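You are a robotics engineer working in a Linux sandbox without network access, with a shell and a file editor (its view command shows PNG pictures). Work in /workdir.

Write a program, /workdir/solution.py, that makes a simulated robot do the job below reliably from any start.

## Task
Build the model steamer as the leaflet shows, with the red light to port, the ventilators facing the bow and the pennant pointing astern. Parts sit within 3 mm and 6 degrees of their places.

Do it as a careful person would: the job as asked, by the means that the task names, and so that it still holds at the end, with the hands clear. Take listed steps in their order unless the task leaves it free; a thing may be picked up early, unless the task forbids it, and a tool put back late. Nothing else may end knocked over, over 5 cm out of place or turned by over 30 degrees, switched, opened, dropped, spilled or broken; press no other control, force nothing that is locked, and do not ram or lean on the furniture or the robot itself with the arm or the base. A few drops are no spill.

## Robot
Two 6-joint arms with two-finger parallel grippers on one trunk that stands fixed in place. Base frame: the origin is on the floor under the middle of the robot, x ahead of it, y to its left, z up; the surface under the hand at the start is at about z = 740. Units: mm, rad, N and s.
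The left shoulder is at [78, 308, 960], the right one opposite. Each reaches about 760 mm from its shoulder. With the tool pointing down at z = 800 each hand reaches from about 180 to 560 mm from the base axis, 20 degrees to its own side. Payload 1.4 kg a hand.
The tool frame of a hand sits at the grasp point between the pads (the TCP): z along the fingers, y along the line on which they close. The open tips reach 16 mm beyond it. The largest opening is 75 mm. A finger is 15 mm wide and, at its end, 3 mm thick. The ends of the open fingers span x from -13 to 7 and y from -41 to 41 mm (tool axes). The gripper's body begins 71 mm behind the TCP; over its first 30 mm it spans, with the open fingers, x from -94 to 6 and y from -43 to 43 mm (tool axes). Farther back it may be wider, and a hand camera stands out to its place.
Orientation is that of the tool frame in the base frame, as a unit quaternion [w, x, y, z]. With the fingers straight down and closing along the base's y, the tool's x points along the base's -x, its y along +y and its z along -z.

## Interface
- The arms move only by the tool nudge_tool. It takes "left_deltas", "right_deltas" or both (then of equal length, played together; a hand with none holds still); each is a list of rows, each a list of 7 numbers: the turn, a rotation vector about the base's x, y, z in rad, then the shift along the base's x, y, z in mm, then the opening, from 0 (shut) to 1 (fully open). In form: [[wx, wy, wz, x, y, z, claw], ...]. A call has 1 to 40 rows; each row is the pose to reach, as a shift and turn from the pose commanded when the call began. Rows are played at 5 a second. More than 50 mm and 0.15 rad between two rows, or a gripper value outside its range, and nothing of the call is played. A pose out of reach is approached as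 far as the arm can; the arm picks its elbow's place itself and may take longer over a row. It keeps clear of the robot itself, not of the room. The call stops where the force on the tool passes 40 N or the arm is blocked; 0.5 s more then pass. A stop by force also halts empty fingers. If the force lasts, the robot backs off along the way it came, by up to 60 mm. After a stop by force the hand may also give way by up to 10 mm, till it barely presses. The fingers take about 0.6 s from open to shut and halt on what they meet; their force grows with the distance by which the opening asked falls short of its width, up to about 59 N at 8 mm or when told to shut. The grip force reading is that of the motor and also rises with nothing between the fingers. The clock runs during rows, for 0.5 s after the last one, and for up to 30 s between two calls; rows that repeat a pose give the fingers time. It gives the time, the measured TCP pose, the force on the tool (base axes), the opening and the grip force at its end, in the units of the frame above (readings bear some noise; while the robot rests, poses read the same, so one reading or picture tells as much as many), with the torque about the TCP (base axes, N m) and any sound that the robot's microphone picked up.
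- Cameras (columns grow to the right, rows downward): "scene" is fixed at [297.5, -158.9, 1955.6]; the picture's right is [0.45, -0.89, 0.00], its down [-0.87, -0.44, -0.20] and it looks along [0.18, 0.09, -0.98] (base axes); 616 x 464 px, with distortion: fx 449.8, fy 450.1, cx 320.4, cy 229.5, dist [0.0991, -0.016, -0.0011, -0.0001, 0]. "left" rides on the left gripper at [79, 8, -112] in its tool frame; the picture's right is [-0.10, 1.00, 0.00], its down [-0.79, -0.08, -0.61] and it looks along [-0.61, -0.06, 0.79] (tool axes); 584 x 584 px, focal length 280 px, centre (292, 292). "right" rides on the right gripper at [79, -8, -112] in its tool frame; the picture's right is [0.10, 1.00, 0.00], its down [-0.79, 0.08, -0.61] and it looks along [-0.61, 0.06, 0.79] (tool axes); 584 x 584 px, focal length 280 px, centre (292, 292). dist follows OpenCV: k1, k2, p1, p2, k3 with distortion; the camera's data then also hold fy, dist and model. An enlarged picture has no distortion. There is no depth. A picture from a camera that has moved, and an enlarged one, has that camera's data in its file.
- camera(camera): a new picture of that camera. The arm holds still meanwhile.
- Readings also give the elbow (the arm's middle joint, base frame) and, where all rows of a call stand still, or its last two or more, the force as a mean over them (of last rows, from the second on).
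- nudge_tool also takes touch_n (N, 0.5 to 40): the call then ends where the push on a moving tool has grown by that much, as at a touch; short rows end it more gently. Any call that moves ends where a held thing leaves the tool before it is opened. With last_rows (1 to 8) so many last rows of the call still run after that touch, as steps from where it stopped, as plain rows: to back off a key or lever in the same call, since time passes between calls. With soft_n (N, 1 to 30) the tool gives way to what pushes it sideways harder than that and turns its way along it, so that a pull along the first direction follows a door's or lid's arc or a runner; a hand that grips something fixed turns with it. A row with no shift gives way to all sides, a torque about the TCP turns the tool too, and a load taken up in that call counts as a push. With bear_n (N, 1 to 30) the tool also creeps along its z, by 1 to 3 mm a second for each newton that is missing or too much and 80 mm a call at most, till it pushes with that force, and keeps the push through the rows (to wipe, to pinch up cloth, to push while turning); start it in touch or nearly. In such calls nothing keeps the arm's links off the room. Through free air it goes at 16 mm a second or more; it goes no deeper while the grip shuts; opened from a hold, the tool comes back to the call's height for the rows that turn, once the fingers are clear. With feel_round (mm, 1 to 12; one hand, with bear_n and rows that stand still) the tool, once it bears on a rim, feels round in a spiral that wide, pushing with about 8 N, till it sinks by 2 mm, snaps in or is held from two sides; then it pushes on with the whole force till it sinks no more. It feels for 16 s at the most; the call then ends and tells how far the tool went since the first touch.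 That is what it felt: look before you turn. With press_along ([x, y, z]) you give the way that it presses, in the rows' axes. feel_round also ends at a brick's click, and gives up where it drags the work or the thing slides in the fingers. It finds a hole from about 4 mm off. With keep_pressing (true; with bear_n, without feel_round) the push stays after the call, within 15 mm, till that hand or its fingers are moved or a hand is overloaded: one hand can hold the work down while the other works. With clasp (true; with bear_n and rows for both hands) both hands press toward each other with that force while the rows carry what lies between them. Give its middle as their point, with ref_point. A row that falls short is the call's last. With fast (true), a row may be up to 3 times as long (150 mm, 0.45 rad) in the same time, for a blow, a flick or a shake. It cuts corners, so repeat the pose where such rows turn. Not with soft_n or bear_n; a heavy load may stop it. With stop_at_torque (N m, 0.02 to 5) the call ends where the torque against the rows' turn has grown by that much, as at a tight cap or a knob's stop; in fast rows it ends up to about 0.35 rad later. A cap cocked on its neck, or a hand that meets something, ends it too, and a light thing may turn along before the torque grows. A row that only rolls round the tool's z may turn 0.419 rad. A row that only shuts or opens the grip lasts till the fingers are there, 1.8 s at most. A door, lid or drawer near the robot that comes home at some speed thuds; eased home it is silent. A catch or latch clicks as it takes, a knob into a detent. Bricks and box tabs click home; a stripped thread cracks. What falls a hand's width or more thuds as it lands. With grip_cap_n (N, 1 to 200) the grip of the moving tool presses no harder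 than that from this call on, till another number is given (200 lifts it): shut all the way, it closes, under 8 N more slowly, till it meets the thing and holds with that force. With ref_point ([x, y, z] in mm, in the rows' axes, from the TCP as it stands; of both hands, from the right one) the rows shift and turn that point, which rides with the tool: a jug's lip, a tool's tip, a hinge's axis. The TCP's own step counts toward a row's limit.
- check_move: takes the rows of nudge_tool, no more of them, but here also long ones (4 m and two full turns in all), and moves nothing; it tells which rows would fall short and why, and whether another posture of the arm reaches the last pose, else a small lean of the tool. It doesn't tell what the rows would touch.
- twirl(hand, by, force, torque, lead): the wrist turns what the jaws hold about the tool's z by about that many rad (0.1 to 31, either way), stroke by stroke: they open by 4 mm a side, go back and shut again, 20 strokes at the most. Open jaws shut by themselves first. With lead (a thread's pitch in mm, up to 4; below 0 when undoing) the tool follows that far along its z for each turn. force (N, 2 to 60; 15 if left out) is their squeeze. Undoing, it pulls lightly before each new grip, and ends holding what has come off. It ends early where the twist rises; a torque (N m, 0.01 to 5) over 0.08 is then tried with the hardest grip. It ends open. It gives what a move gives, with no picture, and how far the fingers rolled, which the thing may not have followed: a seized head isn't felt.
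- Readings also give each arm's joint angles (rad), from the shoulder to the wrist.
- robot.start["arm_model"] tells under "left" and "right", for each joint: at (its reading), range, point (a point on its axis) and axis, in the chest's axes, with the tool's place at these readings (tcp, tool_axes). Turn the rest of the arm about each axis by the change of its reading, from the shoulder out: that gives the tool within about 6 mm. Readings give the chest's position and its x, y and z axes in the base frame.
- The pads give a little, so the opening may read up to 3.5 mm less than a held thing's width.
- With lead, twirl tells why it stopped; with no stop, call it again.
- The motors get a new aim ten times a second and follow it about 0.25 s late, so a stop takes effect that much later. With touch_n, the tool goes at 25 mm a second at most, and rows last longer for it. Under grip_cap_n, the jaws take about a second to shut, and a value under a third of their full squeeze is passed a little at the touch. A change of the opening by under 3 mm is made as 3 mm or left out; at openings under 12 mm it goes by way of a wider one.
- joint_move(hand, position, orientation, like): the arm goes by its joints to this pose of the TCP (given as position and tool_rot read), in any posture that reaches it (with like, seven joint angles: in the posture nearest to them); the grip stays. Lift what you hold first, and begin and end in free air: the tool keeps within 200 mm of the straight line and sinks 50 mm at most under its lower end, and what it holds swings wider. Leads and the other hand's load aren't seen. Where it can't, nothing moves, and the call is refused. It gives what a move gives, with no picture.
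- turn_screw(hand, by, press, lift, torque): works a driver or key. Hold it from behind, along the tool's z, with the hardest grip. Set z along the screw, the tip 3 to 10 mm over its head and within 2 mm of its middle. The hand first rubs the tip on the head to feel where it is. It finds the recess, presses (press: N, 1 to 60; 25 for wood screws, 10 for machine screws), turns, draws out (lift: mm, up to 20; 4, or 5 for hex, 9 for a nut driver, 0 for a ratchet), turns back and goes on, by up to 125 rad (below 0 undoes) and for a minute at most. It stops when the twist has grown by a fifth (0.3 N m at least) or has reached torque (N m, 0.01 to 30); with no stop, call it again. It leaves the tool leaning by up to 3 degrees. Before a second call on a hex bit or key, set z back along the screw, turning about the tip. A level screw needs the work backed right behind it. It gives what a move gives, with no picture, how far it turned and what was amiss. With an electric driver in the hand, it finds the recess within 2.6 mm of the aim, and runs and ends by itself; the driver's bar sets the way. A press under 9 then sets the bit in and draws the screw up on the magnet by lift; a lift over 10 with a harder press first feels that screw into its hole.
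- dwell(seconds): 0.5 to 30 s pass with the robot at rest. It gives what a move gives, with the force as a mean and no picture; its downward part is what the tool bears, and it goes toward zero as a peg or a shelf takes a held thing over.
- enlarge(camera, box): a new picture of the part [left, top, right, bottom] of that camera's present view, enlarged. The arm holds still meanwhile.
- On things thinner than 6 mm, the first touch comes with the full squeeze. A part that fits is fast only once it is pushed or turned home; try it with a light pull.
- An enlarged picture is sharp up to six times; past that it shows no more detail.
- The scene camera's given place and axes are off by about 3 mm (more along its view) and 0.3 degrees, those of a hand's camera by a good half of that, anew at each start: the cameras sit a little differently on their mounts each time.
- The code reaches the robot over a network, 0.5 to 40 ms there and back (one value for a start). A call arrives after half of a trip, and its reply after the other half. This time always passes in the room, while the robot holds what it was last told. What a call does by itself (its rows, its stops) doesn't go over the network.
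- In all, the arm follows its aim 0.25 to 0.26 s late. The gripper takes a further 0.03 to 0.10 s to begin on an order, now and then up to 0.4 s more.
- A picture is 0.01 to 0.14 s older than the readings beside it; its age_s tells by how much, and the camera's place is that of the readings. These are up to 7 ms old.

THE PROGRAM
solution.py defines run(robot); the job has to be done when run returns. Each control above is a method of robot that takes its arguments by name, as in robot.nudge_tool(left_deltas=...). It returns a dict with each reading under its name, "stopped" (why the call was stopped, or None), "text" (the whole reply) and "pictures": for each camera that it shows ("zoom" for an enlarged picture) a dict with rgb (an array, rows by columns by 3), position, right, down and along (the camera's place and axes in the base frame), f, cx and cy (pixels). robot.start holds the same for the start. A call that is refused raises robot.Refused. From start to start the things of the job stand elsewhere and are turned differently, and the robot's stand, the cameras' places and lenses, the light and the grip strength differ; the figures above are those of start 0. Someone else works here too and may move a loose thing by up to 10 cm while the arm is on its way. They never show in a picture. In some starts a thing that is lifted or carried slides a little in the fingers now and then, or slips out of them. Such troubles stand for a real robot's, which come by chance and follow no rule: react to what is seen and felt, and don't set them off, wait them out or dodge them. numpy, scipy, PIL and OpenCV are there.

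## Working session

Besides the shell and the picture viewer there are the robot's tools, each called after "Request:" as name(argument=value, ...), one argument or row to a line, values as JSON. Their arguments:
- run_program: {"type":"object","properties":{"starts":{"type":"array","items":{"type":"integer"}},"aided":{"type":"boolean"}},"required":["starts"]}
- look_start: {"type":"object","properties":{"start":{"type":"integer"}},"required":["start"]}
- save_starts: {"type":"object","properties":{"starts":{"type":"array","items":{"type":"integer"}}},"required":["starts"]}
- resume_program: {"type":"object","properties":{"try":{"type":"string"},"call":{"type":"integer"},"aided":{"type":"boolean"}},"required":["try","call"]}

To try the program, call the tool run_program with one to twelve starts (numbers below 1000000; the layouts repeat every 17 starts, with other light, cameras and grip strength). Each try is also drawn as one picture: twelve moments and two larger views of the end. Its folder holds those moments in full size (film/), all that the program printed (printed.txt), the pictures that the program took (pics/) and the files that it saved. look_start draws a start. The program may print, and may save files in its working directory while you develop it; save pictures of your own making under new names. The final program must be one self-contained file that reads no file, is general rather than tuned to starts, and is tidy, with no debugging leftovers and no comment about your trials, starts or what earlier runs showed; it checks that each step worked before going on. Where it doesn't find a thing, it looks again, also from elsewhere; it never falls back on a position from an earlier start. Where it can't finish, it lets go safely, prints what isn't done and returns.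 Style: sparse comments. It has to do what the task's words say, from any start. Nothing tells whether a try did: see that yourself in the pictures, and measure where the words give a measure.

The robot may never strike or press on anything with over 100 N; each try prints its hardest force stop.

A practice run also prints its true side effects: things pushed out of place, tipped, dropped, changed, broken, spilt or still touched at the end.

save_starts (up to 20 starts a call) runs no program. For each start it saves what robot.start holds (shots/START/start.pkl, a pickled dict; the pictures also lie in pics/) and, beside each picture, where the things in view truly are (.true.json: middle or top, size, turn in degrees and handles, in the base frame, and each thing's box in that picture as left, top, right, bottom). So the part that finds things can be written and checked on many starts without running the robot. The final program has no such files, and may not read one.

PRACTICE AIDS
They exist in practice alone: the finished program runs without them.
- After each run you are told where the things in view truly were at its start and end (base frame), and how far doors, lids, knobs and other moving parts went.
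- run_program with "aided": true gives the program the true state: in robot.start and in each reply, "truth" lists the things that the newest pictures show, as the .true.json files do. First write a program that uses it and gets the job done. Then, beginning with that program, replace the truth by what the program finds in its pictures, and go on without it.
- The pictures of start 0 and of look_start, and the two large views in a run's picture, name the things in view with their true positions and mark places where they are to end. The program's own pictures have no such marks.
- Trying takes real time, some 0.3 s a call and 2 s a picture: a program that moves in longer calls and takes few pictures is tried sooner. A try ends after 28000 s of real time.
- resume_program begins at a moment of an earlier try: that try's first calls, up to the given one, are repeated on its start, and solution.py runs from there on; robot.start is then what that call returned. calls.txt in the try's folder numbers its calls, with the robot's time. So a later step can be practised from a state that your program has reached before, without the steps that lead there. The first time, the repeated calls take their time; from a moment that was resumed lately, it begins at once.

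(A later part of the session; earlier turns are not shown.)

Request:
run_program(
  starts=[37,38,41,42,44,46],
  aided=true,
)

```text
start 37: the program ran to its end; ended at 1847 s after 1134 calls; force stops 0; side effects: none; picture: runs/019_start37/film.png
truly, at the start (base frame, mm): long saloon middle [380.0, 228.0, 764.0], turned -139.0 degrees; boat deck middle [440.0, -360.0, 768.0], turned -90.0 degrees; wheelhouse middle [442.0, 353.0, 759.0], turned -57.0 degrees; stern cabin middle [489.0, 112.0, 761.0], turned -95.0 degrees; funnel middle [679.0, 335.0, 774.0], turned 44.0 degrees; brass binnacle middle [559.0, 191.0, 760.0], turned 164.0 degrees; capstan middle [641.0, 201.0, 759.0], turned 93.0 degrees; red side light middle [431.0, -225.0, 759.0], turned 151.0 degrees; cowl ventilator middle [564.0, -414.0, 772.0], turned 40.0 degrees; lifeboat middle [321.0, -164.0, 761.0], turned -34.0 degrees; hatch cover middle [480.0, -176.0, 758.0], turned -145.0 degrees; green side light middle [591.0, -448.0, 759.0], turned -92.0 degrees; cowl ventilator middle [521.0, -433.0, 772.0], turned -164.0 degrees; lifeboat middle [378.0, -36.0, 761.0], turned 160.0 degrees; hatch cover middle [397.0, -162.0, 758.0], turned -71.0 degrees; foremast middle [340.0, -310.0, 826.0], turned -90.0 degrees
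truly, at the end (base frame, mm): long saloon middle [580.0, -75.0, 849.0], turned -90.0 degrees; boat deck middle [580.0, -75.0, 881.0], turned -90.0 degrees; wheelhouse middle [579.0, -138.0, 887.0], turned 89.0 degrees; stern cabin middle [580.0, 98.0, 846.0], turned -90.0 degrees; funnel middle [580.0, -89.0, 917.0], turned 27.0 degrees; brass binnacle middle [579.0, -138.0, 908.0], turned 85.0 degrees; capstan middle [580.0, -258.0, 844.0], turned 31.0 degrees; red side light middle [621.0, -148.0, 877.0], turned 57.0 degrees; cowl ventilator middle [542.0, -98.0, 890.0], turned -91.0 degrees; lifeboat middle [542.0, -28.0, 879.0], turned 89.0 degrees; hatch cover middle [580.0, -188.0, 843.0], turned 90.0 degrees; green side light middle [538.0, -147.0, 877.0], turned -104.0 degrees; cowl ventilator middle [618.0, -98.0, 890.0], turned -88.0 degrees; lifeboat middle [618.0, -29.0, 879.0], turned 90.0 degrees; hatch cover middle [580.0, 38.0, 843.0], turned -90.0 degrees; foremast middle [580.0, -225.0, 889.0], turned 48.0 degrees
The steamer is built.
calls 1134 pics 579 t 1846.6 cpu 393 MB 396

start 38: the program ran to its end; ended at 1145 s after 755 calls; force stops 0; side effects: none; picture: runs/019_start38/film.png
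truly, at the start (base frame, mm): long saloon middle [360.0, 305.0, 764.0], turned -90.0 degrees; boat deck middle [450.0, -322.0, 768.0], turned 91.0 degrees; wheelhouse middle [504.0, 503.0, 759.0], turned -85.0 degrees; stern cabin middle [440.0, 261.0, 761.0], turned -88.0 degrees; funnel middle [747.0, 427.0, 774.0], turned -156.0 degrees; brass binnacle middle [429.0, 301.0, 760.0], turned 106.0 degrees; capstan middle [560.0, 300.0, 759.0], turned 39.0 degrees; red side light middle [402.0, -150.0, 759.0], turned 20.0 degrees; cowl ventilator middle [562.0, -233.0, 772.0], turned -170.0 degrees; lifeboat middle [336.0, 158.0, 761.0], turned -102.0 degrees; hatch cover middle [459.0, -59.0, 758.0], turned -71.0 degrees; green side light middle [549.0, -431.0, 749.0], turned -3.0 degrees; cowl ventilator middle [556.0, -338.0, 772.0], turned -31.0 degrees; lifeboat middle [391.0, 153.0, 761.0], turned 81.0 degrees; hatch cover middle [361.0, 20.0, 758.0], turned 128.0 degrees; foremast middle [340.0, -210.0, 826.0], turned -90.0 degrees
truly, at the end (base frame, mm): long saloon middle [580.0, 25.0, 849.0], turned -90.0 degrees; boat deck middle [580.0, 25.0, 881.0], turned -90.0 degrees; wheelhouse middle [580.0, -38.0, 887.0], turned -92.0 degrees; stern cabin middle [580.0, 198.0, 846.0], turned -91.0 degrees; funnel middle [580.0, 11.0, 917.0], turned 139.0 degrees; brass binnacle middle [579.0, -38.0, 908.0], turned 149.0 degrees; capstan middle [580.0, -158.0, 844.0], turned -100.0 degrees; red side light middle [621.0, -47.0, 877.0], turned -13.0 degrees; cowl ventilator middle [618.0, 3.0, 890.0], turned -92.0 degrees; lifeboat middle [542.0, 73.0, 879.0], turned -90.0 degrees; hatch cover middle [580.0, -88.0, 843.0], turned -90.0 degrees; green side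 light middle [538.0, -46.0, 877.0], turned -10.0 degrees; cowl ventilator middle [542.0, 3.0, 890.0], turned -93.0 degrees; lifeboat middle [618.0, 72.0, 879.0], turned 89.0 degrees; hatch cover middle [580.0, 138.0, 843.0], turned 90.0 degrees; foremast middle [580.0, -125.0, 889.0], turned 38.0 degrees
The steamer is built.
calls 755 pics 416 t 1144.5 cpu 232 MB 337

start 41: the program ran to its end; ended at 1727 s after 995 calls; force stops 0; side effects: none; picture: runs/019_start41/film.png
truly, at the start (base frame, mm): long saloon middle [360.0, 205.0, 764.0], turned -90.0 degrees; boat deck middle [440.0, -360.0, 768.0], turned -90.0 degrees; wheelhouse middle [561.0, 315.0, 765.0], turned -60.0 degrees; stern cabin middle [365.0, 47.0, 761.0], turned 155.0 degrees; funnel middle [447.0, 368.0, 774.0], turned -19.0 degrees; brass binnacle middle [469.0, 113.0, 760.0], turned -38.0 degrees; capstan middle [426.0, 138.0, 759.0], turned -103.0 degrees; red side light middle [661.0, -383.0, 746.0], turned 92.0 degrees; cowl ventilator middle [588.0, -350.0, 772.0], turned -87.0 degrees; lifeboat middle [363.0, -239.0, 761.0], turned 4.0 degrees; hatch cover middle [452.0, -228.0, 758.0], turned 121.0 degrees; green side light middle [495.0, -545.0, 749.0], turned 53.0 degrees; cowl ventilator middle [537.0, -415.0, 772.0], turned -180.0 degrees; lifeboat middle [339.0, -161.0, 761.0], turned 157.0 degrees; hatch cover middle [451.0, -135.0, 758.0], turned -75.0 degrees; foremast middle [340.0, -310.0, 826.0], turned -90.0 degrees
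truly, at the end (base frame, mm): long saloon middle [580.0, -75.0, 849.0], turned -90.0 degrees; boat deck middle [580.0, -75.0, 881.0], turned -91.0 degrees; wheelhouse middle [579.0, -138.0, 887.0], turned 89.0 degrees; stern cabin middle [580.0, 98.0, 846.0], turned -90.0 degrees; funnel middle [580.0, -89.0, 917.0], turned 105.0 degrees; brass binnacle middle [579.0, -138.0, 908.0], turned -34.0 degrees; capstan middle [579.0, -258.0, 844.0], turned 172.0 degrees; red side light middle [620.0, -147.0, 877.0], turned 92.0 degrees; cowl ventilator middle [617.0, -98.0, 890.0], turned -88.0 degrees; lifeboat middle [543.0, -27.0, 879.0], turned 89.0 degrees; hatch cover middle [579.0, -188.0, 843.0], turned -90.0 degrees; green side light middle [538.0, -146.0, 877.0], turned 7.0 degrees; cowl ventilator middle [541.0, -97.0, 890.0], turned -89.0 degrees; lifeboat middle [618.0, -28.0, 879.0], turned -91.0 degrees; hatch cover middle [580.0, 38.0, 843.0], turned -91.0 degrees; foremast middle [580.0, -225.0, 889.0], turned 72.0 degrees
The steamer is built.
calls 995 pics 491 t 1727.4 cpu 419 MB 358

start 42: the program ran to its end; ended at 1779 s after 1059 calls; force stops 0; side effects: none; picture: runs/019_start42/film.png
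truly, at the start (base frame, mm): long saloon middle [410.0, 305.0, 764.0], turned -90.0 degrees; boat deck middle [490.0, -260.0, 768.0], turned -90.0 degrees; wheelhouse middle [480.0, 398.0, 769.0], turned -167.0 degrees; stern cabin middle [495.0, 285.0, 761.0], turned -90.0 degrees; funnel middle [596.0, 463.0, 774.0], turned 28.0 degrees; brass binnacle middle [727.0, 329.0, 747.0], turned 164.0 degrees; capstan middle [541.0, 206.0, 759.0], turned 54.0 degrees; red side light middle [350.0, -185.0, 746.0], turned 91.0 degrees; cowl ventilator middle [618.0, -233.0, 772.0], turned -25.0 degrees; lifeboat middle [366.0, -49.0, 761.0], turned -26.0 degrees; hatch cover middle [393.0, -142.0, 758.0], turned 105.0 degrees; green side light middle [588.0, -443.0, 749.0], turned 101.0 degrees; cowl ventilator middle [581.0, -341.0, 772.0], turned 118.0 degrees; lifeboat middle [489.0, -120.0, 761.0], turned -114.0 degrees; hatch cover middle [401.0, 25.0, 758.0], turned -132.0 degrees; foremast middle [390.0, -210.0, 826.0], turned -90.0 degrees
truly, at the end (base frame, mm): long saloon middle [628.0, 26.0, 849.0], turned 90.0 degrees; boat deck middle [628.0, 26.0, 881.0], turned -91.0 degrees; wheelhouse middle [628.0, -37.0, 887.0], turned -92.0 degrees; stern cabin middle [629.0, 198.0, 846.0], turned -90.0 degrees; funnel middle [628.0, 12.0, 917.0], turned 30.0 degrees; brass binnacle middle [628.0, -37.0, 908.0], turned -82.0 degrees; capstan middle [628.0, -158.0, 844.0], turned -37.0 degrees; red side light middle [669.0, -46.0, 877.0], turned -80.0 degrees; cowl ventilator middle [590.0, 4.0, 890.0], turned -92.0 degrees; lifeboat middle [591.0, 73.0, 879.0], turned -90.0 degrees; hatch cover middle [628.0, -88.0, 843.0], turned -90.0 degrees; green side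 light middle [587.0, -46.0, 877.0], turned 58.0 degrees; cowl ventilator middle [666.0, 3.0, 890.0], turned -93.0 degrees; lifeboat middle [667.0, 72.0, 879.0], turned -91.0 degrees; hatch cover middle [629.0, 139.0, 843.0], turned -90.0 degrees; foremast middle [628.0, -125.0, 889.0], turned -39.0 degrees
The steamer is built.
calls 1059 pics 513 t 1778.9 cpu 345 MB 336

start 44: the program ran to its end; ended at 14 s after 7 calls; force stops 0; side effects: none; picture: runs/019_start44/film.png
truly, at the start (base frame, mm): long saloon middle [360.0, 305.0, 764.0], turned -90.0 degrees; boat deck middle [440.0, -260.0, 768.0], turned -90.0 degrees; wheelhouse middle [632.0, 343.0, 769.0], turned 73.0 degrees; stern cabin middle [370.0, 185.0, 761.0], turned 104.0 degrees; funnel middle [716.0, 369.0, 774.0], turned -59.0 degrees; brass binnacle middle [396.0, 84.0, 760.0], turned -22.0 degrees; capstan middle [448.0, 203.0, 759.0], turned 176.0 degrees; red side light middle [487.0, -34.0, 759.0], turned 121.0 degrees; cowl ventilator middle [430.0, -369.0, 762.0], turned -111.0 degrees; lifeboat middle [348.0, -14.0, 761.0], turned -162.0 degrees; hatch cover middle [436.0, -83.0, 758.0], turned 164.0 degrees; green side light middle [542.0, -439.0, 749.0], turned -119.0 degrees; cowl ventilator middle [574.0, -263.0, 772.0], turned -129.0 degrees; lifeboat middle [304.0, 118.0, 749.0], turned 90.0 degrees; hatch cover middle [332.0, -80.0, 758.0], turned -61.0 degrees; foremast middle [340.0, -210.0, 826.0], turned -90.0 degrees
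truly, at the end (base frame, mm): long saloon middle [360.0, 305.0, 764.0], turned -90.0 degrees; boat deck middle [440.0, -260.0, 768.0], turned -90.0 degrees; stern cabin middle [370.0, 185.0, 761.0], turned 104.0 degrees; funnel middle [716.0, 369.0, 774.0], turned -59.0 degrees; brass binnacle middle [396.0, 84.0, 760.0], turned -22.0 degrees; capstan middle [448.0, 203.0, 759.0], turned 176.0 degrees; cowl ventilator middle [430.0, -369.0, 762.0], turned -111.0 degrees; lifeboat middle [348.0, -14.0, 761.0], turned -162.0 degrees; hatch cover middle [436.0, -83.0, 758.0], turned 164.0 degrees; green side light middle [542.0, -439.0, 749.0], turned -119.0 degrees; cowl ventilator middle [574.0, -263.0, 772.0], turned -129.0 degrees; lifeboat middle [304.0, 118.0, 749.0], turned 90.0 degrees; hatch cover middle [332.0, -80.0, 758.0], turned -61.0 degrees; foremast middle [340.0, -210.0, 826.0], turned -90.0 degrees; mainmast middle [340.0, -260.0, 822.0], turned -90.0 degrees; lookout barrel middle [334.0, 424.0, 748.0], turned -165.0 degrees
Not in place: saloon, boat deck, wheelhouse, funnel, lifeboat, lifeboat, ventilator, ventilator, red light, green light, binnacle, capstan, hatch cover, hatch cover, stern cabin, foremast, mainmast, flagstaff, lamp
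calls 7 pics 3 t 12.4 cpu 4 MB 165

start 46: the program ran to its end; ended at 2208 s after 1493 calls; force stops 0; side effects: none; picture: runs/019_start46/film.png
truly, at the start (base frame, mm): long saloon middle [410.0, 305.0, 764.0], turned -90.0 degrees; boat deck middle [490.0, -260.0, 768.0], turned -90.0 degrees; wheelhouse middle [553.0, 376.0, 769.0], turned 59.0 degrees; stern cabin middle [414.0, 186.0, 761.0], turned -66.0 degrees; funnel middle [601.0, 437.0, 753.0], turned 5.0 degrees; brass binnacle middle [558.0, 218.0, 760.0], turned 171.0 degrees; capstan middle [635.0, 287.0, 759.0], turned 45.0 degrees; red side light middle [415.0, -162.0, 759.0], turned -28.0 degrees; cowl ventilator middle [645.0, -292.0, 772.0], turned -51.0 degrees; lifeboat middle [442.0, 89.0, 761.0], turned -115.0 degrees; hatch cover middle [361.0, -93.0, 757.0], turned 165.0 degrees; green side light middle [520.0, -447.0, 749.0], turned 76.0 degrees; cowl ventilator middle [587.0, -315.0, 772.0], turned -180.0 degrees; lifeboat middle [502.0, -99.0, 761.0], turned 87.0 degrees; hatch cover middle [380.0, 111.0, 758.0], turned 89.0 degrees; foremast middle [390.0, -210.0, 826.0], turned -90.0 degrees
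truly, at the end (base frame, mm): long saloon middle [631.0, 25.0, 849.0], turned 90.0 degrees; boat deck middle [631.0, 25.0, 881.0], turned -90.0 degrees; wheelhouse middle [630.0, -38.0, 887.0], turned -91.0 degrees; stern cabin middle [632.0, 198.0, 846.0], turned -91.0 degrees; funnel middle [631.0, 11.0, 917.0], turned -80.0 degrees; brass binnacle middle [630.0, -38.0, 908.0], turned 100.0 degrees; capstan middle [630.0, -158.0, 844.0], turned 74.0 degrees; red side light middle [672.0, -47.0, 877.0], turned 79.0 degrees; cowl ventilator middle [593.0, 3.0, 890.0], turned -90.0 degrees; lifeboat middle [593.0, 72.0, 879.0], turned -91.0 degrees; hatch cover middle [631.0, 139.0, 843.0], turned -90.0 degrees; green side light middle [590.0, -47.0, 877.0], turned 147.0 degrees; cowl ventilator middle [669.0, 2.0, 890.0], turned -88.0 degrees; hatch cover middle [630.0, -88.0, 843.0], turned 90.0 degrees; foremast middle [630.0, -125.0, 889.0], turned -19.0 degrees; mainmast middle [631.0, 169.0, 885.0], turned -74.0 degrees
Not in place: flagstaff, lamp
calls 1493 pics 781 t 2208.1 cpu 534 MB 341
```

```bash
cd /workdir && cat runs/019_start44/notes.txt; cat nf.py; for s in 37 38 41 42 46; do echo "== $s"; grep -c STEP runs/019_start$s/notes.txt; grep -e TROUBLE -e "NO PLAN" -e STOP -e INSPECT -e "NOT home" -e missing runs/019_start$s/notes.txt | cut -c1-150 | head -30; done; ls runs/019_start37 runs/019_start37/film
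```

```text
ship [ 184.   -244.29  750.  ] -137.3 0.13
TROUBLE 5 the hull is not in sight
ship [ 77.65 -64.93 750.  ] 43.2 0.13
TROUBLE 6 the hull is not in sight
ship [  77.94 -111.18  750.  ] 53.9 0.14
TROUBLE 7 the hull is not in sight
"notes, without the lines of steps that went smoothly; nf.py RUNDIR [FROM TO]"
import sys,re
L=[l.rstrip() for l in open(f'runs/{sys.argv[1]}/notes.txt')]
a,b=(int(sys.argv[2]),int(sys.argv[3])) if len(sys.argv)>2 else (-1,99)
groups=[[]];cur=-1;ids=[-1]
for l in L:
    m=re.match(r'STEP (\d+)',l)
    if m and int(m[1])!=cur: cur=int(m[1]);groups.append([]);ids.append(cur)
    groups[-1].append(re.sub(r'\s+',' ',re.sub(r'np.float64\(([^)]*)\)',r'\1',l)).replace('[ ','[').replace('. ',' ').replace('.]',']').replace('truth-belief','T-B'))
ok=[]
for k,g in zip(ids,groups):
    if not a<=k<=b: continue
    t='\n'.join(g)
    if k>=0 and not re.search('TROUBLE|False|NOT|peck [2-9]|NO PLAN|STOP|Error|INSPECT|missing',t) and 'seated' in t and t.count('slid')<2:
        ok.append(f"{k}:{t.count(' pick ')}/{t.count('peck')}"+' '.join(l[:70] for l in g if 'T-B placed' in l));continue
    if ok: print('ok',*ok);ok=[]
    last=[]
    for l in g:
        if l in last[-3:]: continue
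        last.append(l);print(l[:125].replace('nudge_tool stopped in ','').replace('the commanded pose is now',''))
if ok: print('ok',*ok)
== 37
66
survey: missing ['green light']
survey: missing []
TROUBLE 470 the binnacle is not where it was
look_around: missing []
  NOT home
  NOT home
  NOT home
  NOT home
  NOT home
  NOT home
  NOT home
  NOT home
  NOT home
INSPECT: off flagstaff
== 38
47
survey: missing []
TROUBLE 645 the flagstaff is not where it was
look_around: missing []
== 41
58
survey: missing []
  NOT home
  NOT home
TROUBLE 884 the lamp does not go home
== 42
67
survey: missing []
TROUBLE 760 the flagstaff is not where it was
look_around: missing []
TROUBLE 769 the flagstaff is not where it was
look_around: missing []
TROUBLE 928 the lamp does not go home
== 46
90
survey: missing []
  NOT home
  NOT home
  NOT home
  NOT home
  NOT home
  NOT home
  NOT home
  NOT home
  NOT home
TROUBLE 1103 the flagstaff does not go home
NO PLAN flagstaff
look_around: missing []
NO PLAN flagstaff
look_around: missing []
NO PLAN flagstaff
look_around: missing []
NO PLAN flagstaff
look_around: missing []
NO PLAN flagstaff
look_around: missing []
NO PLAN flagstaff
INSPECT: off ventilator
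  NOT home
  NOT home
  NOT home
  NOT home
  NOT home
  NOT home
  NOT home
runs/019_start37:
calls.txt
film
film.png
log.pkl
notes.txt
pics
printed.txt
solution.py

runs/019_start37/film:
00_0s.png
01_39s.png
02_118s.png
03_217s.png
04_313s.png
05_447s.png
06_611s.png
07_848s.png
08_1107s.png
09_1368s.png
10_1598s.png
11_1847s.png
```

View /workdir/runs/019_start37/film.png

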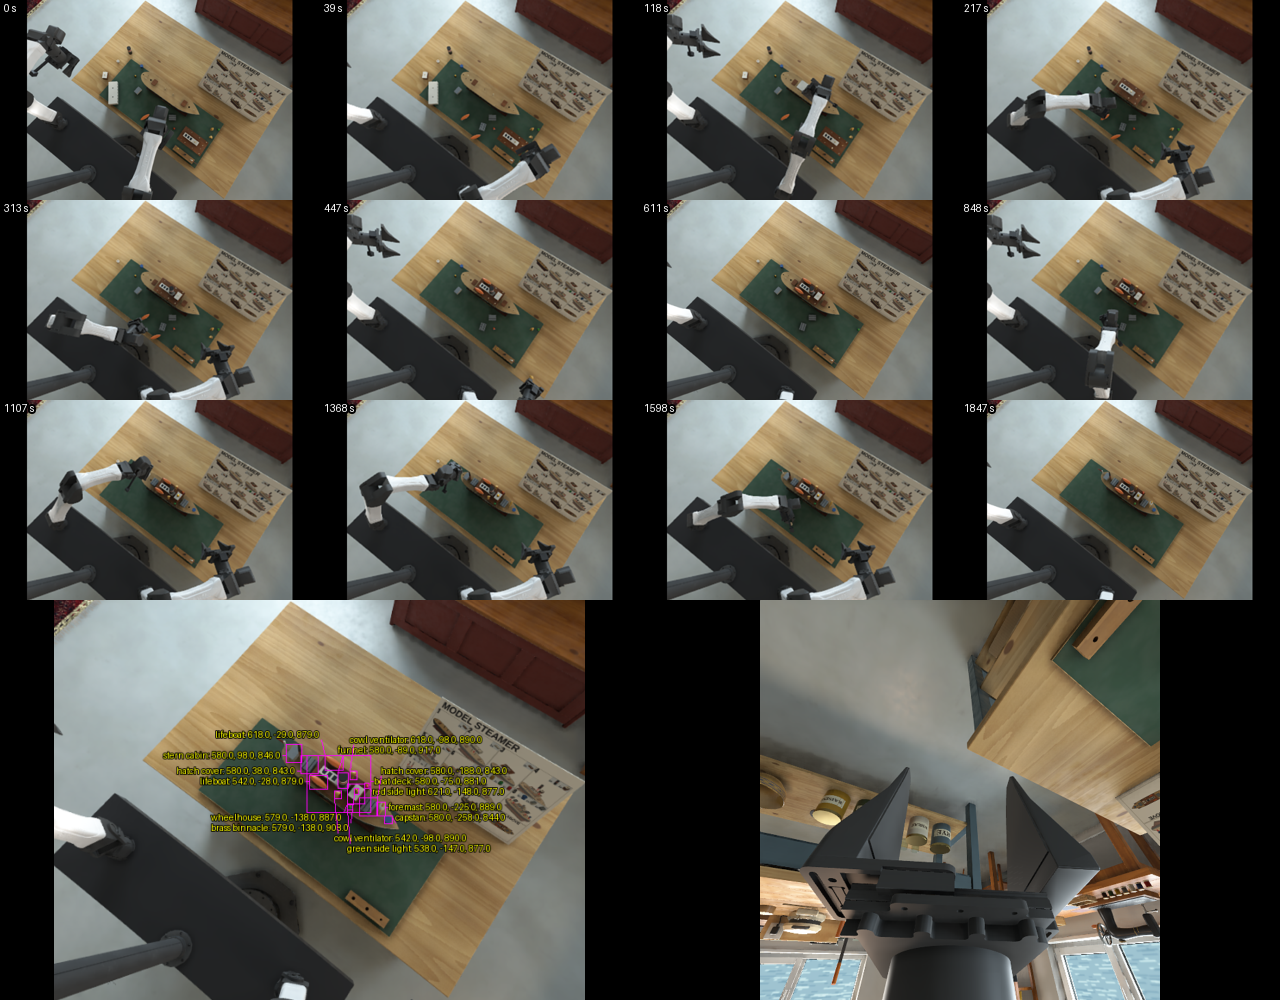

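```bash
cd /workdir && python3 nf.py 019_start37 | cut -c1-118; ls runs/019_start44/pics
```

```text
ship [574.82 -83.54 750 ] -90.1 0.73
fingers left 0.8 [-1.38 0.24 2.14]
fingers right 0.69 [-1.57 0.89 0.98]
survey: missing ['green light']
ok 0:1/1 1:1/1 2:2/1 3:1/1
STEP 4 n 186 pick lifeboat l w20 t53>52 ln24 e108/52 fr18/4 c21
STEP 4 n 196 hold lifeboat l w19 t52>52 ln24 e52/52 fr8/8 c7
 lost? 0.46 20 0.49
 peck 0 n1 lead 7 land [0.3 0.3] rot [-0.1 -0.8 0.2] h 18 -> [3.7 0 7 ]
 peck 1 n2 lead 7 land [-0.2 -0.5] rot [-0.3 0.4 -0.2] h 12 -> [2 -1.9 7.7]
 peck 2 n3 lead 7 land [-0.8 1 ] rot [-0 0.3 0.1] h 18 -> [0.7 0.6 1.9]
 in drop 2 h 1.9 seen [0.5 2 0.5 0.2 1.1 1.3]
 seated lifeboat sup 0.69 n 281 v2 [0.2 -0.6 -0.4 0.2 -0.2 0.3]
ok 5:1/1 6:2/1 7:2/1
STEP 8 n 348 pick red light r w13 t35>36 ln0 e110/65 fr19/2 c12
STEP 8 n 357 hold red light r w13 t36>36 ln3 e65/65 fr2/2 c10
 peck 0 n1 lead 8 land [-0.7 -0.2] rot [0.5 -0.3 0 ] h 15 -> [-0.1 -0.1 0.9]
 in drop 3 h 0.9 seen [-0 0.9 0.1 -0 -0.3 0.4]
 lost? 0.48 12 0.51
 seated red light sup 0.64 n 117 v2 [0.5 -0.5 -1.2 0.1 -0.6 -0.1]
 lost? 0.47 2 0.47
survey: missing []
ok 9:1/1
STEP 10 n 466 pick binnacle l w15 t7>0 ln0 e65/71 fr16/16 c6 ->[-135 -105 0]t0
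 refit False 0.49 223
TROUBLE 470 the binnacle is not where it was
look_around: missing []
STEP 10 n 478 pick binnacle l w15 t14>18 ln0 e60/77 fr12/12 c7 ->[0 -210 0]t0
STEP 10 n 488 hold binnacle l w14 t18>18 ln-0 e77/77 fr14/14 c0 ->[0 -210 0]t0
STEP 10 n 497 pick binnacle r w15 t30>30 ln0 e130/65 fr10/12 c2
STEP 10 n 508 hold binnacle r w14 t30>30 ln-0 e65/65 fr10/10 c1
 peck 0 n2 lead 8 land [0.4 -0.2] rot [0.4 1.1 0.2] h 16 -> [0.1 -0.4 0.6]
 in drop 0.0 h 0.6 seen [-0.5 2.3 0.4 -0.2 0 0.2]
 seated binnacle sup 0.74 n 244 v2 [-0.1 -0.6 1.6 -0.2 -0.1 0.5]
ok 11:2/2 12:1/1 13:2/1 14:1/1 15:1/1 16:1/1
STEP 17 n 757 pick flagstaff r w6 t4>6 ln0 e121/126 fr20/20 c17 ->[230 -240 0]t0
STEP 17 n 767 hold flagstaff r w5 t4>4 ln-0 e125/125 fr20/20 c0 ->[230 -240 0]t0
 peck 0 n7 lead 20 land [-0.5 0.1] rot [0.6 -1.4 0.2] h 27 -> [-3.1 0.4 11 ]
 in drop 0.0 h -0.3 seen [-0.3 -0.5 -1.6 -2.2 -2.4 0.3]
STEP 17 n 791 pick flagstaff l w6 t60>60 ln0 e70/110 fr12/4 c11
 changed [-11.9 18.03 -6.18 9.18 5.32 -2.33]
STEP 17 n 794 pick flagstaff l w6 t59>66 ln0 e70/94 fr20/4 c13
STEP 17 n 804 hold flagstaff l w6 t63>63 ln-3 e96/96 fr8/8 c7
 peck 0 n2 lead 22 land [-0.1 0.2] rot [-0.3 -1.1 0.5] h 29 -> [-0.4 -0.7 10.1]
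 in drop 8 h 10.1 seen [0.4 0.1 -0.1 -1 -0.4 9.5]
 seated flagstaff sup 0.58 n 276 v2 [-1.4 -0.6 -4.2 0.2 -0.3 0.1]
 NOT home
STEP 17 n 824 pick flagstaff l w6 t50>48 ln0 e58/62 fr20/20 c8
 seated flagstaff sup 0.59 n 290 v2 [-1.2 0.1 -15.6 -0.2 0.7 0.1]
 changed [0.31 0.55 -11.37 1.18 0.69 0.08]
STEP 17 n 829 pick flagstaff l w6 t60>60 ln0 e114/110 fr7/4 c13
 seated flagstaff sup 0.75 n 242 v2 [-1.4 0.1 -15.7 -0.5 0 -0.3]
 NOT home
STEP 17 n 841 hold flagstaff l w6 t61>61 ln-3 e113/113 fr8/8 c7
 peck 0 n3 lead 22 land [-0.1 0.3] rot [-0.3 -0.6 -0.1] h 28 -> [-0.6 -0.2 12 ]
 in drop 8 h 7.7 seen [0.2 -0.5 -0.7 -0.1 -0.2 6.9]
 seated flagstaff sup 0.86 n 274 v2 [-1.1 0.2 -7.7 -0.2 -0 -0.3]
 NOT home
STEP 17 n 862 pick flagstaff l w6 t49>48 ln0 e48/62 fr20/20 c13
 seated flagstaff sup 0.74 n 296 v2 [-1.1 0.3 -8.1 0 0.6 -0 ]
STEP 17 n 877 hold flagstaff l w6 t47>47 ln3 e65/65 fr20/20 c3
 peck 0 n8 lead 22 land [-0.4 -0 ] rot [0.3 -1.1 -0.6] h 29 -> [-0.3 0 9.6]
 in drop 0.0 h 6.7 seen [-0.4 0.1 2.7 0.4 -0 6 ]
 seated flagstaff sup 0.52 n 318 v2 [-1.7 0.4 9.8 -0.2 0.4 0.1]
 NOT home
STEP 17 n 905 pick flagstaff l w6 t50>48 ln0 e74/62 fr20/20 c6
 seated flagstaff sup 0.54 n 310 v2 [-1.6 0.4 7.6 -0.3 0.2 0.1]
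STEP 17 n 919 hold flagstaff l w6 t49>49 ln3 e65/65 fr20/20 c3
 peck 0 n1 lead 22 land [-0.3 0.4] rot [0.1 -0.1 -0.1] h 28 -> [-0.4 2.1 10.9]
 in drop 0.0 h 5.1 seen [0.3 0.5 1.8 -0.2 2.7 5.5]
 seated flagstaff sup 0.44 n 313 v2 [0.4 0.6 13.1 0.1 -0.4 -0.8]
 NOT home
STEP 17 n 940 pick flagstaff l w6 t47>48 ln0 e75/62 fr20/20 c5
 seated flagstaff sup 0.47 n 310 v2 [-0.7 0.3 4.2 0.2 0.2 -0.3]
STEP 17 n 952 hold flagstaff l w6 t47>47 ln3 e67/67 fr20/20 c3
 peck 0 n4 lead 22 land [0.1 -0.3] rot [0.5 -0.2 -0.4] h 31 -> [1.4 -2.9 22.1]
 peck 1 n3 lead 22 land [0.5 0.9] rot [1.1 -0.6 -1.1] h 32 -> [-0.1 -0.1 9.9]
 in drop 0.0 h 2.4 seen [1.4 1.1 3.4 -0.8 4.1 3 ]
 seated flagstaff sup 0.38 n 308 v2 [-0.4 0.6 2.1 0 0.2 -0.2]
STEP 18 n 981 pick lamp l w18 t13>12 ln0 e61/70 fr18/15 c6 ->[15 -210 16]t180
STEP 18 n 990 hold lamp l w17 t12>12 ln-0 e71/71 fr18/18 c0 ->[15 -210 16]t180
STEP 18 n 1000 pick lamp r w18 t36>36 ln0 e121/79 fr14/20 c2
STEP 18 n 1010 hold lamp r w17 t36>36 ln-0 e78/78 fr10/10 c1
 peck 0 n4 lead 45 land [-0.5 -0.1] rot [0.9 -0.4 -0.7] h 52 -> [-3 -1.1 32.4]
 in drop 0.0 h 0.3 seen [0.3 0.9 0.2 -5.2 -2.1 -0.1]
 peck 1 n2 lead 45 land [0.6 -0.1] rot [1.1 0 -0.7] h 54 -> [8.6 -0 44.3]
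 peck 2 n3 lead 45 land [0 0.4] rot [1.3 0.2 -0.7] h 52 -> [6.5 -0 44.4]
 peck 3 n1 lead 45 land [-1.4 -0.8] rot [-0 -0.7 -0.4] h 54 -> [-2.1 -0.8 31.7]
 in drop 0.0 h 0.1 seen [0.2 0.3 -0.3 -5.6 -1.8 0.6]
 peck 4 n2 lead 45 land [1.6 0.7] rot [1 -1 -1.1] h 54 -> [9.8 1 44.7]
 peck 5 n1 lead 45 land [1 -1] rot [0.2 -0.6 -0.6] h 54 -> [5.8 -1.1 44.6]
 lost? 0.5 2 0.5
 peck 6 n1 lead 45 land [-2 1.1] rot [-1 0.2 1 ] h 51 -> [5.1 1.7 43.7]
 peck 7 n2 lead 45 land [0.3 2.2] rot [-0.4 -0.1 0.1] h 53 -> [0.3 1 33.3]
 in drop 0.0 h -0.0 seen [0.4 1 -0.2 -3.9 -1.6 1 ]
 peck 8 n2 lead 45 land [-1.6 -1.5] rot [0 0.2 0.7] h 54 -> [-3.2 -2.8 32.2]
 in drop 0.0 h 0.3 seen [-0.4 0.2 0.2 -2.7 -0.9 0.3]
 seated lamp sup 0.62 n 237 v2 [0.2 0.2 1.2 -0.9 -0.5 -0.1]
 seated lifeboat sup 0.73 n 258 v2 [0.4 -0 0.6 0.1 0 0.3]
 seated lifeboat sup 0.62 n 446 v2 [-0.2 -0.1 -0.5 -0.1 -0.1 0.1]
 seated hatch cover sup 0.77 n 420 v2 [0.1 0.6 0.3 0 0.4 -0.1]
 seated stern cabin sup 0.86 n 345 v2 [-0.1 0.2 0.2 -0.1 -0.1 -0.2]
 seated mainmast sup 0.78 n 368 v2 [0 -0.1 1 0.4 0.1 -0.3]
 seated flagstaff sup 0.80 n 391 v2 [-1.1 0.4 5.1 -0.1 0.2 -0.1]
INSPECT: off flagstaff
 seated funnel sup 0.79 n 463 v2 [-0.2 -0.3 0.2 -0 -0.1 0.2]
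 seated ventilator sup 0.77 n 287 v2 [-0.2 -0.3 2.1 0.4 0.1 0.1]
 seated ventilator sup 0.71 n 341 v2 [-0.1 0 -0.3 -0.1 -0.3 0.3]
 seated red light sup 0.82 n 160 v2 [0.2 0.3 -1 0.5 -0.2 0 ]
 seated green light sup 0.83 n 336 v2 [-0.2 0.1 0.7 -0.3 -0.2 0.1]
 seated binnacle sup 0.68 n 250 v2 [-0.1 0.1 0.7 -0.2 -0 0.5]
 seated capstan sup 0.86 n 184 v2 [-0 -0.3 -0.1 -0.2 -0.1 0.1]
 seated hatch cover sup 0.76 n 436 v2 [-0.3 0.6 -0.1 0 0.1 -0.1]
 seated lamp sup 0.72 n 251 v2 [-0.1 0.4 1.5 -0.4 -0.2 -0.1]
ok 17:1/0
000_left.json
000_left.png
000_right.json
000_right.png
000_scene.json
000_scene.png
007_scene.json
007_scene.png
008_scene.json
008_scene.png
009_scene.json
009_scene.png
```

```bash
cd /workdir && for s in 38 41 42; do echo "=== $s"; python3 nf.py 019_start$s | grep -v -e "^ seated \(lifeb\|hatch\|stern\|funnel\|vent\|red\|green\|binn\|caps\|mainm\)" -e "^fingers" -e "lost?" | cut -c1-105; done
```

```text
=== 38
ship [579.47 18.32 750 ] -90.3 0.59
survey: missing []
ok 0:1/1 1:2/1 2:1/1 3:1/1 4:1/1 5:1/1 6:1/1 7:1/1 8:1/1 9:1/1 10:1/1 11:2/1 12:1/2 13:1/1 14:1/2 15:1/1 
STEP 17 n 611 pick flagstaff r w6 t1>0 ln0 e132/125 fr20/18 c13 ->[230 -240 0]t0
STEP 17 n 620 hold flagstaff r w6 t0>0 ln0 e126/126 fr16/16 c0 ->[230 -240 0]t0
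 peck 0 n3 lead 20 land [-0.2 -0 ] rot [0.2 -1.1 -1.2] h 28 -> [-3.1 -2.2 9.8]
 in drop 0.0 h -0.0 seen [0.2 -0.2 0.3 -2.3 -1.6 0.1]
STEP 17 n 642 pick flagstaff l w6 t48>48 ln0 e85/56 fr20/20 c8
 refit False 0.09 281
TROUBLE 645 the flagstaff is not where it was
look_around: missing []
STEP 17 n 652 pick flagstaff l w6 t59>48 ln0 e95/56 fr20/20 c12
STEP 17 n 662 hold flagstaff l w6 t47>47 ln3 e64/64 fr20/20 c3
 slid [-2.04 1.23 -2.35 0.89 -0.36 -0.85]
STEP 17 n 667 hold flagstaff l w6 t48>48 ln3 e61/61 fr20/20 c4
 peck 0 n2 lead 22 land [0.3 0.5] rot [-0.1 -0.6 -0.3] h 31 -> [0 1.1 2.6]
 in drop 0.0 h 2.6 seen [-0 1.3 0 0.1 0.8 1.8]
 seated flagstaff sup 0.79 n 299 v2 [-1 0.1 1.2 -0.1 0.2 0 ]
ok 18:1/1
=== 41
ship [572.38 -85.42 750 ] -89.9 0.73
survey: missing []
ok 0:1/1 1:1/1 2:2/1 3:2/1
STEP 4 n 217 pick lifeboat r w20 t39>39 ln-32 e99/58 fr20/6 c22
STEP 4 n 227 hold lifeboat r w19 t39>39 ln-32 e59/59 fr8/8 c4
 peck 0 n3 lead 7 land [0.2 0.4] rot [0.6 0.1 0.6] h 11 -> [2.1 1.1 6.1]
 peck 1 n3 lead 7 land [-0.1 -0.1] rot [0.7 0 -0 ] h 14 -> [1.8 0.1 7.3]
 peck 2 n2 lead 7 land [-0.6 -1 ] rot [1.2 0.6 -0.4] h 15 -> [0.5 -1.4 0.6]
 in drop 2 h 0.6 seen [0.3 1.7 -0.5 -0.3 -0.1 0.3]
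ok 5:1/1 6:1/1 7:1/1 8:3/2 9:1/1 10:1/1 11:1/1 12:1/1 13:1/1 14:1/1 15:1/1 16:1/1
STEP 17 n 668 pick flagstaff r w6 t23>24 ln0 e96/143 fr20/20 c19 ->[230 -240 0]t0
STEP 17 n 677 hold flagstaff r w6 t24>24 ln-0 e143/143 fr20/20 c0 ->[230 -240 0]t0
 peck 0 n2 lead 20 land [-0.2 -0.4] rot [0.6 -1.1 0.2] h 28 -> [-1 -0.2 12.7]
 in drop 0.0 h 0.4 seen [-1 -0.7 0.2 -2 -0.5 -0.4]
STEP 17 n 695 pick flagstaff l w6 t60>60 ln0 e62/110 fr7/4 c13
 changed [-1.43 16.36 29.94 1.58 0.21 -1 ]
STEP 17 n 698 pick flagstaff l w6 t58>60 ln0 e67/109 fr5/4 c14
STEP 17 n 708 hold flagstaff l w6 t58>58 ln0 e108/108 fr4/4 c7
 slid [0.15 3.83 0.05 0.46 -0.03 -2.21]
STEP 17 n 713 hold flagstaff l w6 t62>62 ln0 e111/111 fr4/4 c8
 peck 0 n1 lead 22 land [0.4 -0 ] rot [-0.3 -1 -0.4] h 31 -> [-0.8 0.2 11.2]
 in drop 0.0 h 0.3 seen [0.1 -2.1 1.1 -1.6 0.4 0.1]
 seated flagstaff sup 0.86 n 217 v2 [-0.3 0.1 -26.9 -0 0.2 -0.1]
 NOT home
STEP 17 n 732 pick flagstaff l w6 t60>60 ln0 e112/109 fr4/4 c15
 seated flagstaff sup 0.77 n 217 v2 [0 -0.1 -26.9 0.2 0.5 -0.2]
STEP 17 n 745 hold flagstaff l w6 t60>60 ln-0 e110/110 fr4/4 c7
 peck 0 n1 lead 22 land [-0.1 -0.1] rot [0.1 -0.4 0.1] h 28 -> [-0.6 -0.5 12.1]
 in drop 0.0 h 0.2 seen [0 -0.6 -0.1 0.2 0.1 0.1]
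 seated flagstaff sup 0.85 n 268 v2 [-0.7 -0 0.7 -0.2 0.1 -0.1]
STEP 18 n 764 pick lamp l w18 t37>36 ln0 e50/77 fr15/14 c8 ->[15 -225 16]t180
STEP 18 n 775 hold lamp l w17 t36>36 ln-0 e77/77 fr13/13 c1 ->[15 -225 16]t180
STEP 18 n 783 pick lamp r w18 t36>36 ln0 e108/74 fr14/20 c2
STEP 18 n 793 hold lamp r w18 t36>36 ln0 e75/75 fr12/12 c1
 peck 0 n2 lead 45 land [-0.6 0.3] rot [0.4 -0.8 0.2] h 54 -> [-2.2 -0.9 32.5]
 in drop 0.0 h 1.6 seen [-0.9 1.8 0.2 -6.9 -2.4 1.4]
 peck 1 n1 lead 45 land [0.7 -0.1] rot [0.1 0.2 -0.7] h 56 -> [8.1 -0 43.7]
 peck 2 n4 lead 45 land [-1.4 -0.8] rot [0.1 0.9 -1.4] h 54 -> [5 -0.2 44.7]
 peck 3 n2 lead 45 land [1.6 0.5] rot [1.2 -0.9 -0.8] h 52 -> [-0.4 -0.7 28 ]
 in drop 0.0 h 1.0 seen [-1.4 1 0.1 -6.9 -2.2 2.1]
 peck 4 n1 lead 45 land [0.5 -1 ] rot [-1.1 -0.1 -0.2] h 54 -> [7.1 -0.5 44.2]
 peck 5 n3 lead 45 land [-0.9 1.6] rot [0.9 0.4 -3.1] h 53 -> [4.6 0.5 44.5]
 peck 6 n2 lead 45 land [-2 -0.6] rot [1.4 -0.2 -0.1] h 55 -> [-2.2 -2.1 29.9]
 in drop 0.0 h -0.7 seen [-1 1 0.1 -7 -2.3 -0.3]
 peck 7 n2 lead 45 land [2 1.7] rot [0 -0.2 0.6] h 54 -> [8.6 1.3 44.7]
 peck 8 n3 lead 45 land [1.5 -0.4] rot [-1.3 -0.5 1.8] h 56 -> [-2.5 -2.1 24.7]
 in drop 0.0 h 0.3 seen [0.9 -1.7 0 -3.6 -2.6 0.8]
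 peck 9 n5 lead 45 land [-0.5 -2 ] rot [-2.3 1.2 0 ] h 53 -> [0 -1.9 30.4]
 in drop 0.0 h -0.3 seen [0.7 -1.5 0.1 -4.8 -5.6 0.5]
TROUBLE 884 the lamp does not go home
STEP 18 n 886 hold lamp r w18 t37>35 ln0 e64/126 fr0/12 c0 ->[150 -120 0]t0
STEP 18 n 894 pick lamp r w18 t48>48 ln0 e111/81 fr20/20 c5
STEP 18 n 904 hold lamp r w17 t48>48 ln-1 e80/80 fr20/20 c1
 peck 0 n2 lead 45 land [0.2 -0.3] rot [0.6 -0.6 -2 ] h 54 -> [7.2 -1.7 44.4]
 peck 1 n2 lead 45 land [-0 0.4] rot [0.9 0.1 -0.7] h 52 -> [-2.9 -0.9 30.4]
 in drop 0.0 h 0.7 seen [0.3 0 -0.1 -3.8 -2.6 0.9]
 peck 2 n2 lead 45 land [-1.4 0.2] rot [0.9 0.2 -0.1] h 51 -> [3.1 -2.1 44.2]
 peck 3 n2 lead 45 land [1.8 -0.9] rot [-0 0.3 -0.3] h 53 -> [-0.4 -1.1 28.9]
 in drop 0.0 h -0.4 seen [0.9 0.4 -0.6 -3.9 -1.6 -0.1]
 peck 4 n2 lead 45 land [0.2 0.7] rot [1.6 -0.6 -0.8] h 54 -> [-1.4 0.9 28.4]
 in drop 0.0 h -0.2 seen [1 0.3 -0.1 0.4 -0.4 -0.4]
 seated lamp sup 0.87 n 222 v2 [-0 -0 2.8 -0.3 0.3 0 ]
 seated flagstaff sup 0.71 n 416 v2 [-0.7 -0.2 1.2 -0.1 -0.3 1 ]
 seated lamp sup 0.81 n 239 v2 [0.2 0.3 1.8 -0.1 0.2 -0.1]
=== 42
ship [633.4 16.48 750 ] -90.3 0.7
survey: missing []
ok 0:2/1 1:1/1 2:2/1 3:1/1 4:1/2 5:1/2 6:2/1 7:1/1 8:2/1 9:1/1 10:4/1 11:2/1 12:1/2 13:2/1 14:1/1 15:1/1 
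STEP 17 n 727 pick flagstaff r w6 t1>0 ln0 e122/122 fr20/18 c16 ->[280 -240 0]t0
STEP 17 n 736 hold flagstaff r w6 t0>0 ln0 e122/122 fr18/18 c0 ->[280 -240 0]t0
 peck 0 n2 lead 20 land [0.3 0.6] rot [0.4 -1 -0.2] h 28 -> [-2.4 -1.4 9.3]
 in drop 0.0 h -0.2 seen [-0 -0.1 0.5 -2.3 -1.1 -0.2]
STEP 17 n 757 pick flagstaff l w6 t60>60 ln0 e67/104 fr12/4 c11
 refit False 0.27 240
TROUBLE 760 the flagstaff is not where it was
look_around: missing []
STEP 17 n 766 pick flagstaff l w6 t62>60 ln0 e79/104 fr8/4 c15
 refit False 0.25 186
TROUBLE 769 the flagstaff is not where it was
look_around: missing []
STEP 17 n 775 pick flagstaff l w6 t62>66 ln0 e44/95 fr20/4 c19
 changed [-3.33 6.03 13.02 -4.27 -2.46 0.4 ]
STEP 17 n 778 pick flagstaff l w6 t66>72 ln0 e57/109 fr9/4 c16
 changed [-12.69 -17.4 -70.37 10.6 9.6 -3.82]
STEP 17 n 782 pick flagstaff l w6 t50>54 ln0 e64/93 fr20/20 c27 ->[-208 0 63]t0
STEP 17 n 797 hold flagstaff l w6 t52>52 ln-0 e90/90 fr20/20 c2 ->[-208 0 63]t0
 slid [1.8 -3.47 1.25 -1.41 -0.17 2.35]
STEP 17 n 803 hold flagstaff l w6 t48>48 ln-0 e85/85 fr20/20 c1 ->[-208 0 63]t0
 peck 0 n2 lead 22 land [-0.4 -0.2] rot [0.7 0.2 0.4] h 28 -> [-1.3 0.1 10.8]
 in drop 0.0 h -1.0 seen [0.5 -0.3 -0.5 -1.5 0.9 -0.7]
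STEP 17 n 820 pick flagstaff l w6 t78>78 ln0 e88/103 fr8/12 c14
 seated flagstaff sup 0.71 n 234 v2 [0.4 0.4 2.3 0.1 0.1 -0.1]
STEP 18 n 826 pick lamp r w18 t48>48 ln0 e110/71 fr20/20 c4
STEP 18 n 837 hold lamp r w17 t49>49 ln-0 e73/73 fr20/20 c2
 peck 0 n2 lead 45 land [-0.2 -0.2] rot [0.9 -0.5 -0.6] h 51 -> [-1.3 -1.4 31 ]
 in drop 0.0 h -0.9 seen [-0.5 -0.7 0 -6.2 -1.9 -0.1]
 peck 1 n2 lead 45 land [0 0.4] rot [-0.1 -1.9 0.1] h 54 -> [5.7 -0.2 44.5]
 peck 2 n3 lead 45 land [0.4 -0.5] rot [0.7 -1.3 -1.4] h 53 -> [4.1 -1.1 44.5]
 peck 3 n6 lead 45 land [-1.5 -0.4] rot [0.1 1.2 1 ] h 55 -> [-1.2 -2.8 33.4]
 in drop 0.0 h 2.2 seen [-1.5 0.7 0.2 -3.4 -0.7 1.7]
 peck 4 n2 lead 45 land [0.8 0.9] rot [-1.3 0.1 0.2] h 51 -> [4.9 0.8 43.7]
 peck 5 n1 lead 45 land [1.6 -0 ] rot [-1.2 0.3 -0.7] h 50 -> [6.3 0.1 43.9]
 peck 6 n2 lead 45 land [-1.4 -1.5] rot [0.2 0.5 0.4] h 53 -> [-2.6 -2.7 34.7]
 in drop 0.0 h -0.7 seen [0.9 -1 -0.3 -4.9 -3 0.2]
 peck 7 n5 lead 45 land [-0.8 1.4] rot [1.5 -1.9 0.7] h 52 -> [3.8 1.1 45.2]
 peck 8 n7 lead 45 land [2.1 0.8] rot [2.1 -2.2 -0.1] h 53 -> [5.4 0.1 44.6]
 peck 9 n2 lead 45 land [0.9 -1.7] rot [0.9 0.6 -1.8] h 53 -> [0.4 -2.9 31.9]
 in drop 0.0 h 0.1 seen [0 -0.3 -0.7 -5.4 -2.7 0.4]
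TROUBLE 928 the lamp does not go home
STEP 18 n 930 hold lamp r w16 t47>47 ln-0 e62/119 fr0/20 c1 ->[150 -120 0]t0
STEP 18 n 937 pick lamp r w18 t48>48 ln0 e120/71 fr20/20 c7
STEP 18 n 948 hold lamp r w17 t49>49 ln-0 e73/73 fr19/19 c2
 peck 0 n3 lead 45 land [0.3 -0 ] rot [-0.2 -1.7 -0.4] h 51 -> [5.1 -0.4 44.8]
 peck 1 n4 lead 45 land [-0.7 0.2] rot [1.1 -1.4 -1.5] h 55 -> [-1.8 -1.5 27.7]
 in drop 0.0 h -0.2 seen [0.7 -0.1 -0.4 1.7 -3.5 -0.3]
 peck 2 n3 lead 45 land [1.4 -0.1] rot [0.9 -0 0.8] h 53 -> [6.4 -1.2 44.2]
 peck 3 n2 lead 45 land [-1 -0.8] rot [0.8 0.8 0.7] h 52 -> [-1.2 -1.7 31.6]
 in drop 0.0 h -0.4 seen [-0.1 -1.4 -0.2 -7.4 -2.6 0.4]
 peck 4 n4 lead 45 land [0.4 1.4] rot [1 -2.4 -0.5] h 54 -> [4.9 1.7 45.3]
 peck 5 n3 lead 45 land [-2.2 -0 ] rot [0.8 -1.2 -1 ] h 50 -> [2.5 -0.3 44.8]
 peck 6 n3 lead 45 land [0.5 -1.3] rot [-0.7 2.2 -0.3] h 54 -> [1.3 -1.3 28.9]
 in drop 0.0 h -1.2 seen [-1 -0.5 -0.6 0.1 0.2 0.1]
 seated lamp sup 0.85 n 235 v2 [-0.1 -0.2 -0.9 -0.1 -0.4 0 ]
 seated flagstaff sup 0.35 n 363 v2 [0.3 0.6 2.7 0.1 -0.1 -0.1]
 seated lamp sup 0.51 n 249 v2 [0.5 -1.5 0.7 -0.1 -0 -0.1]
```

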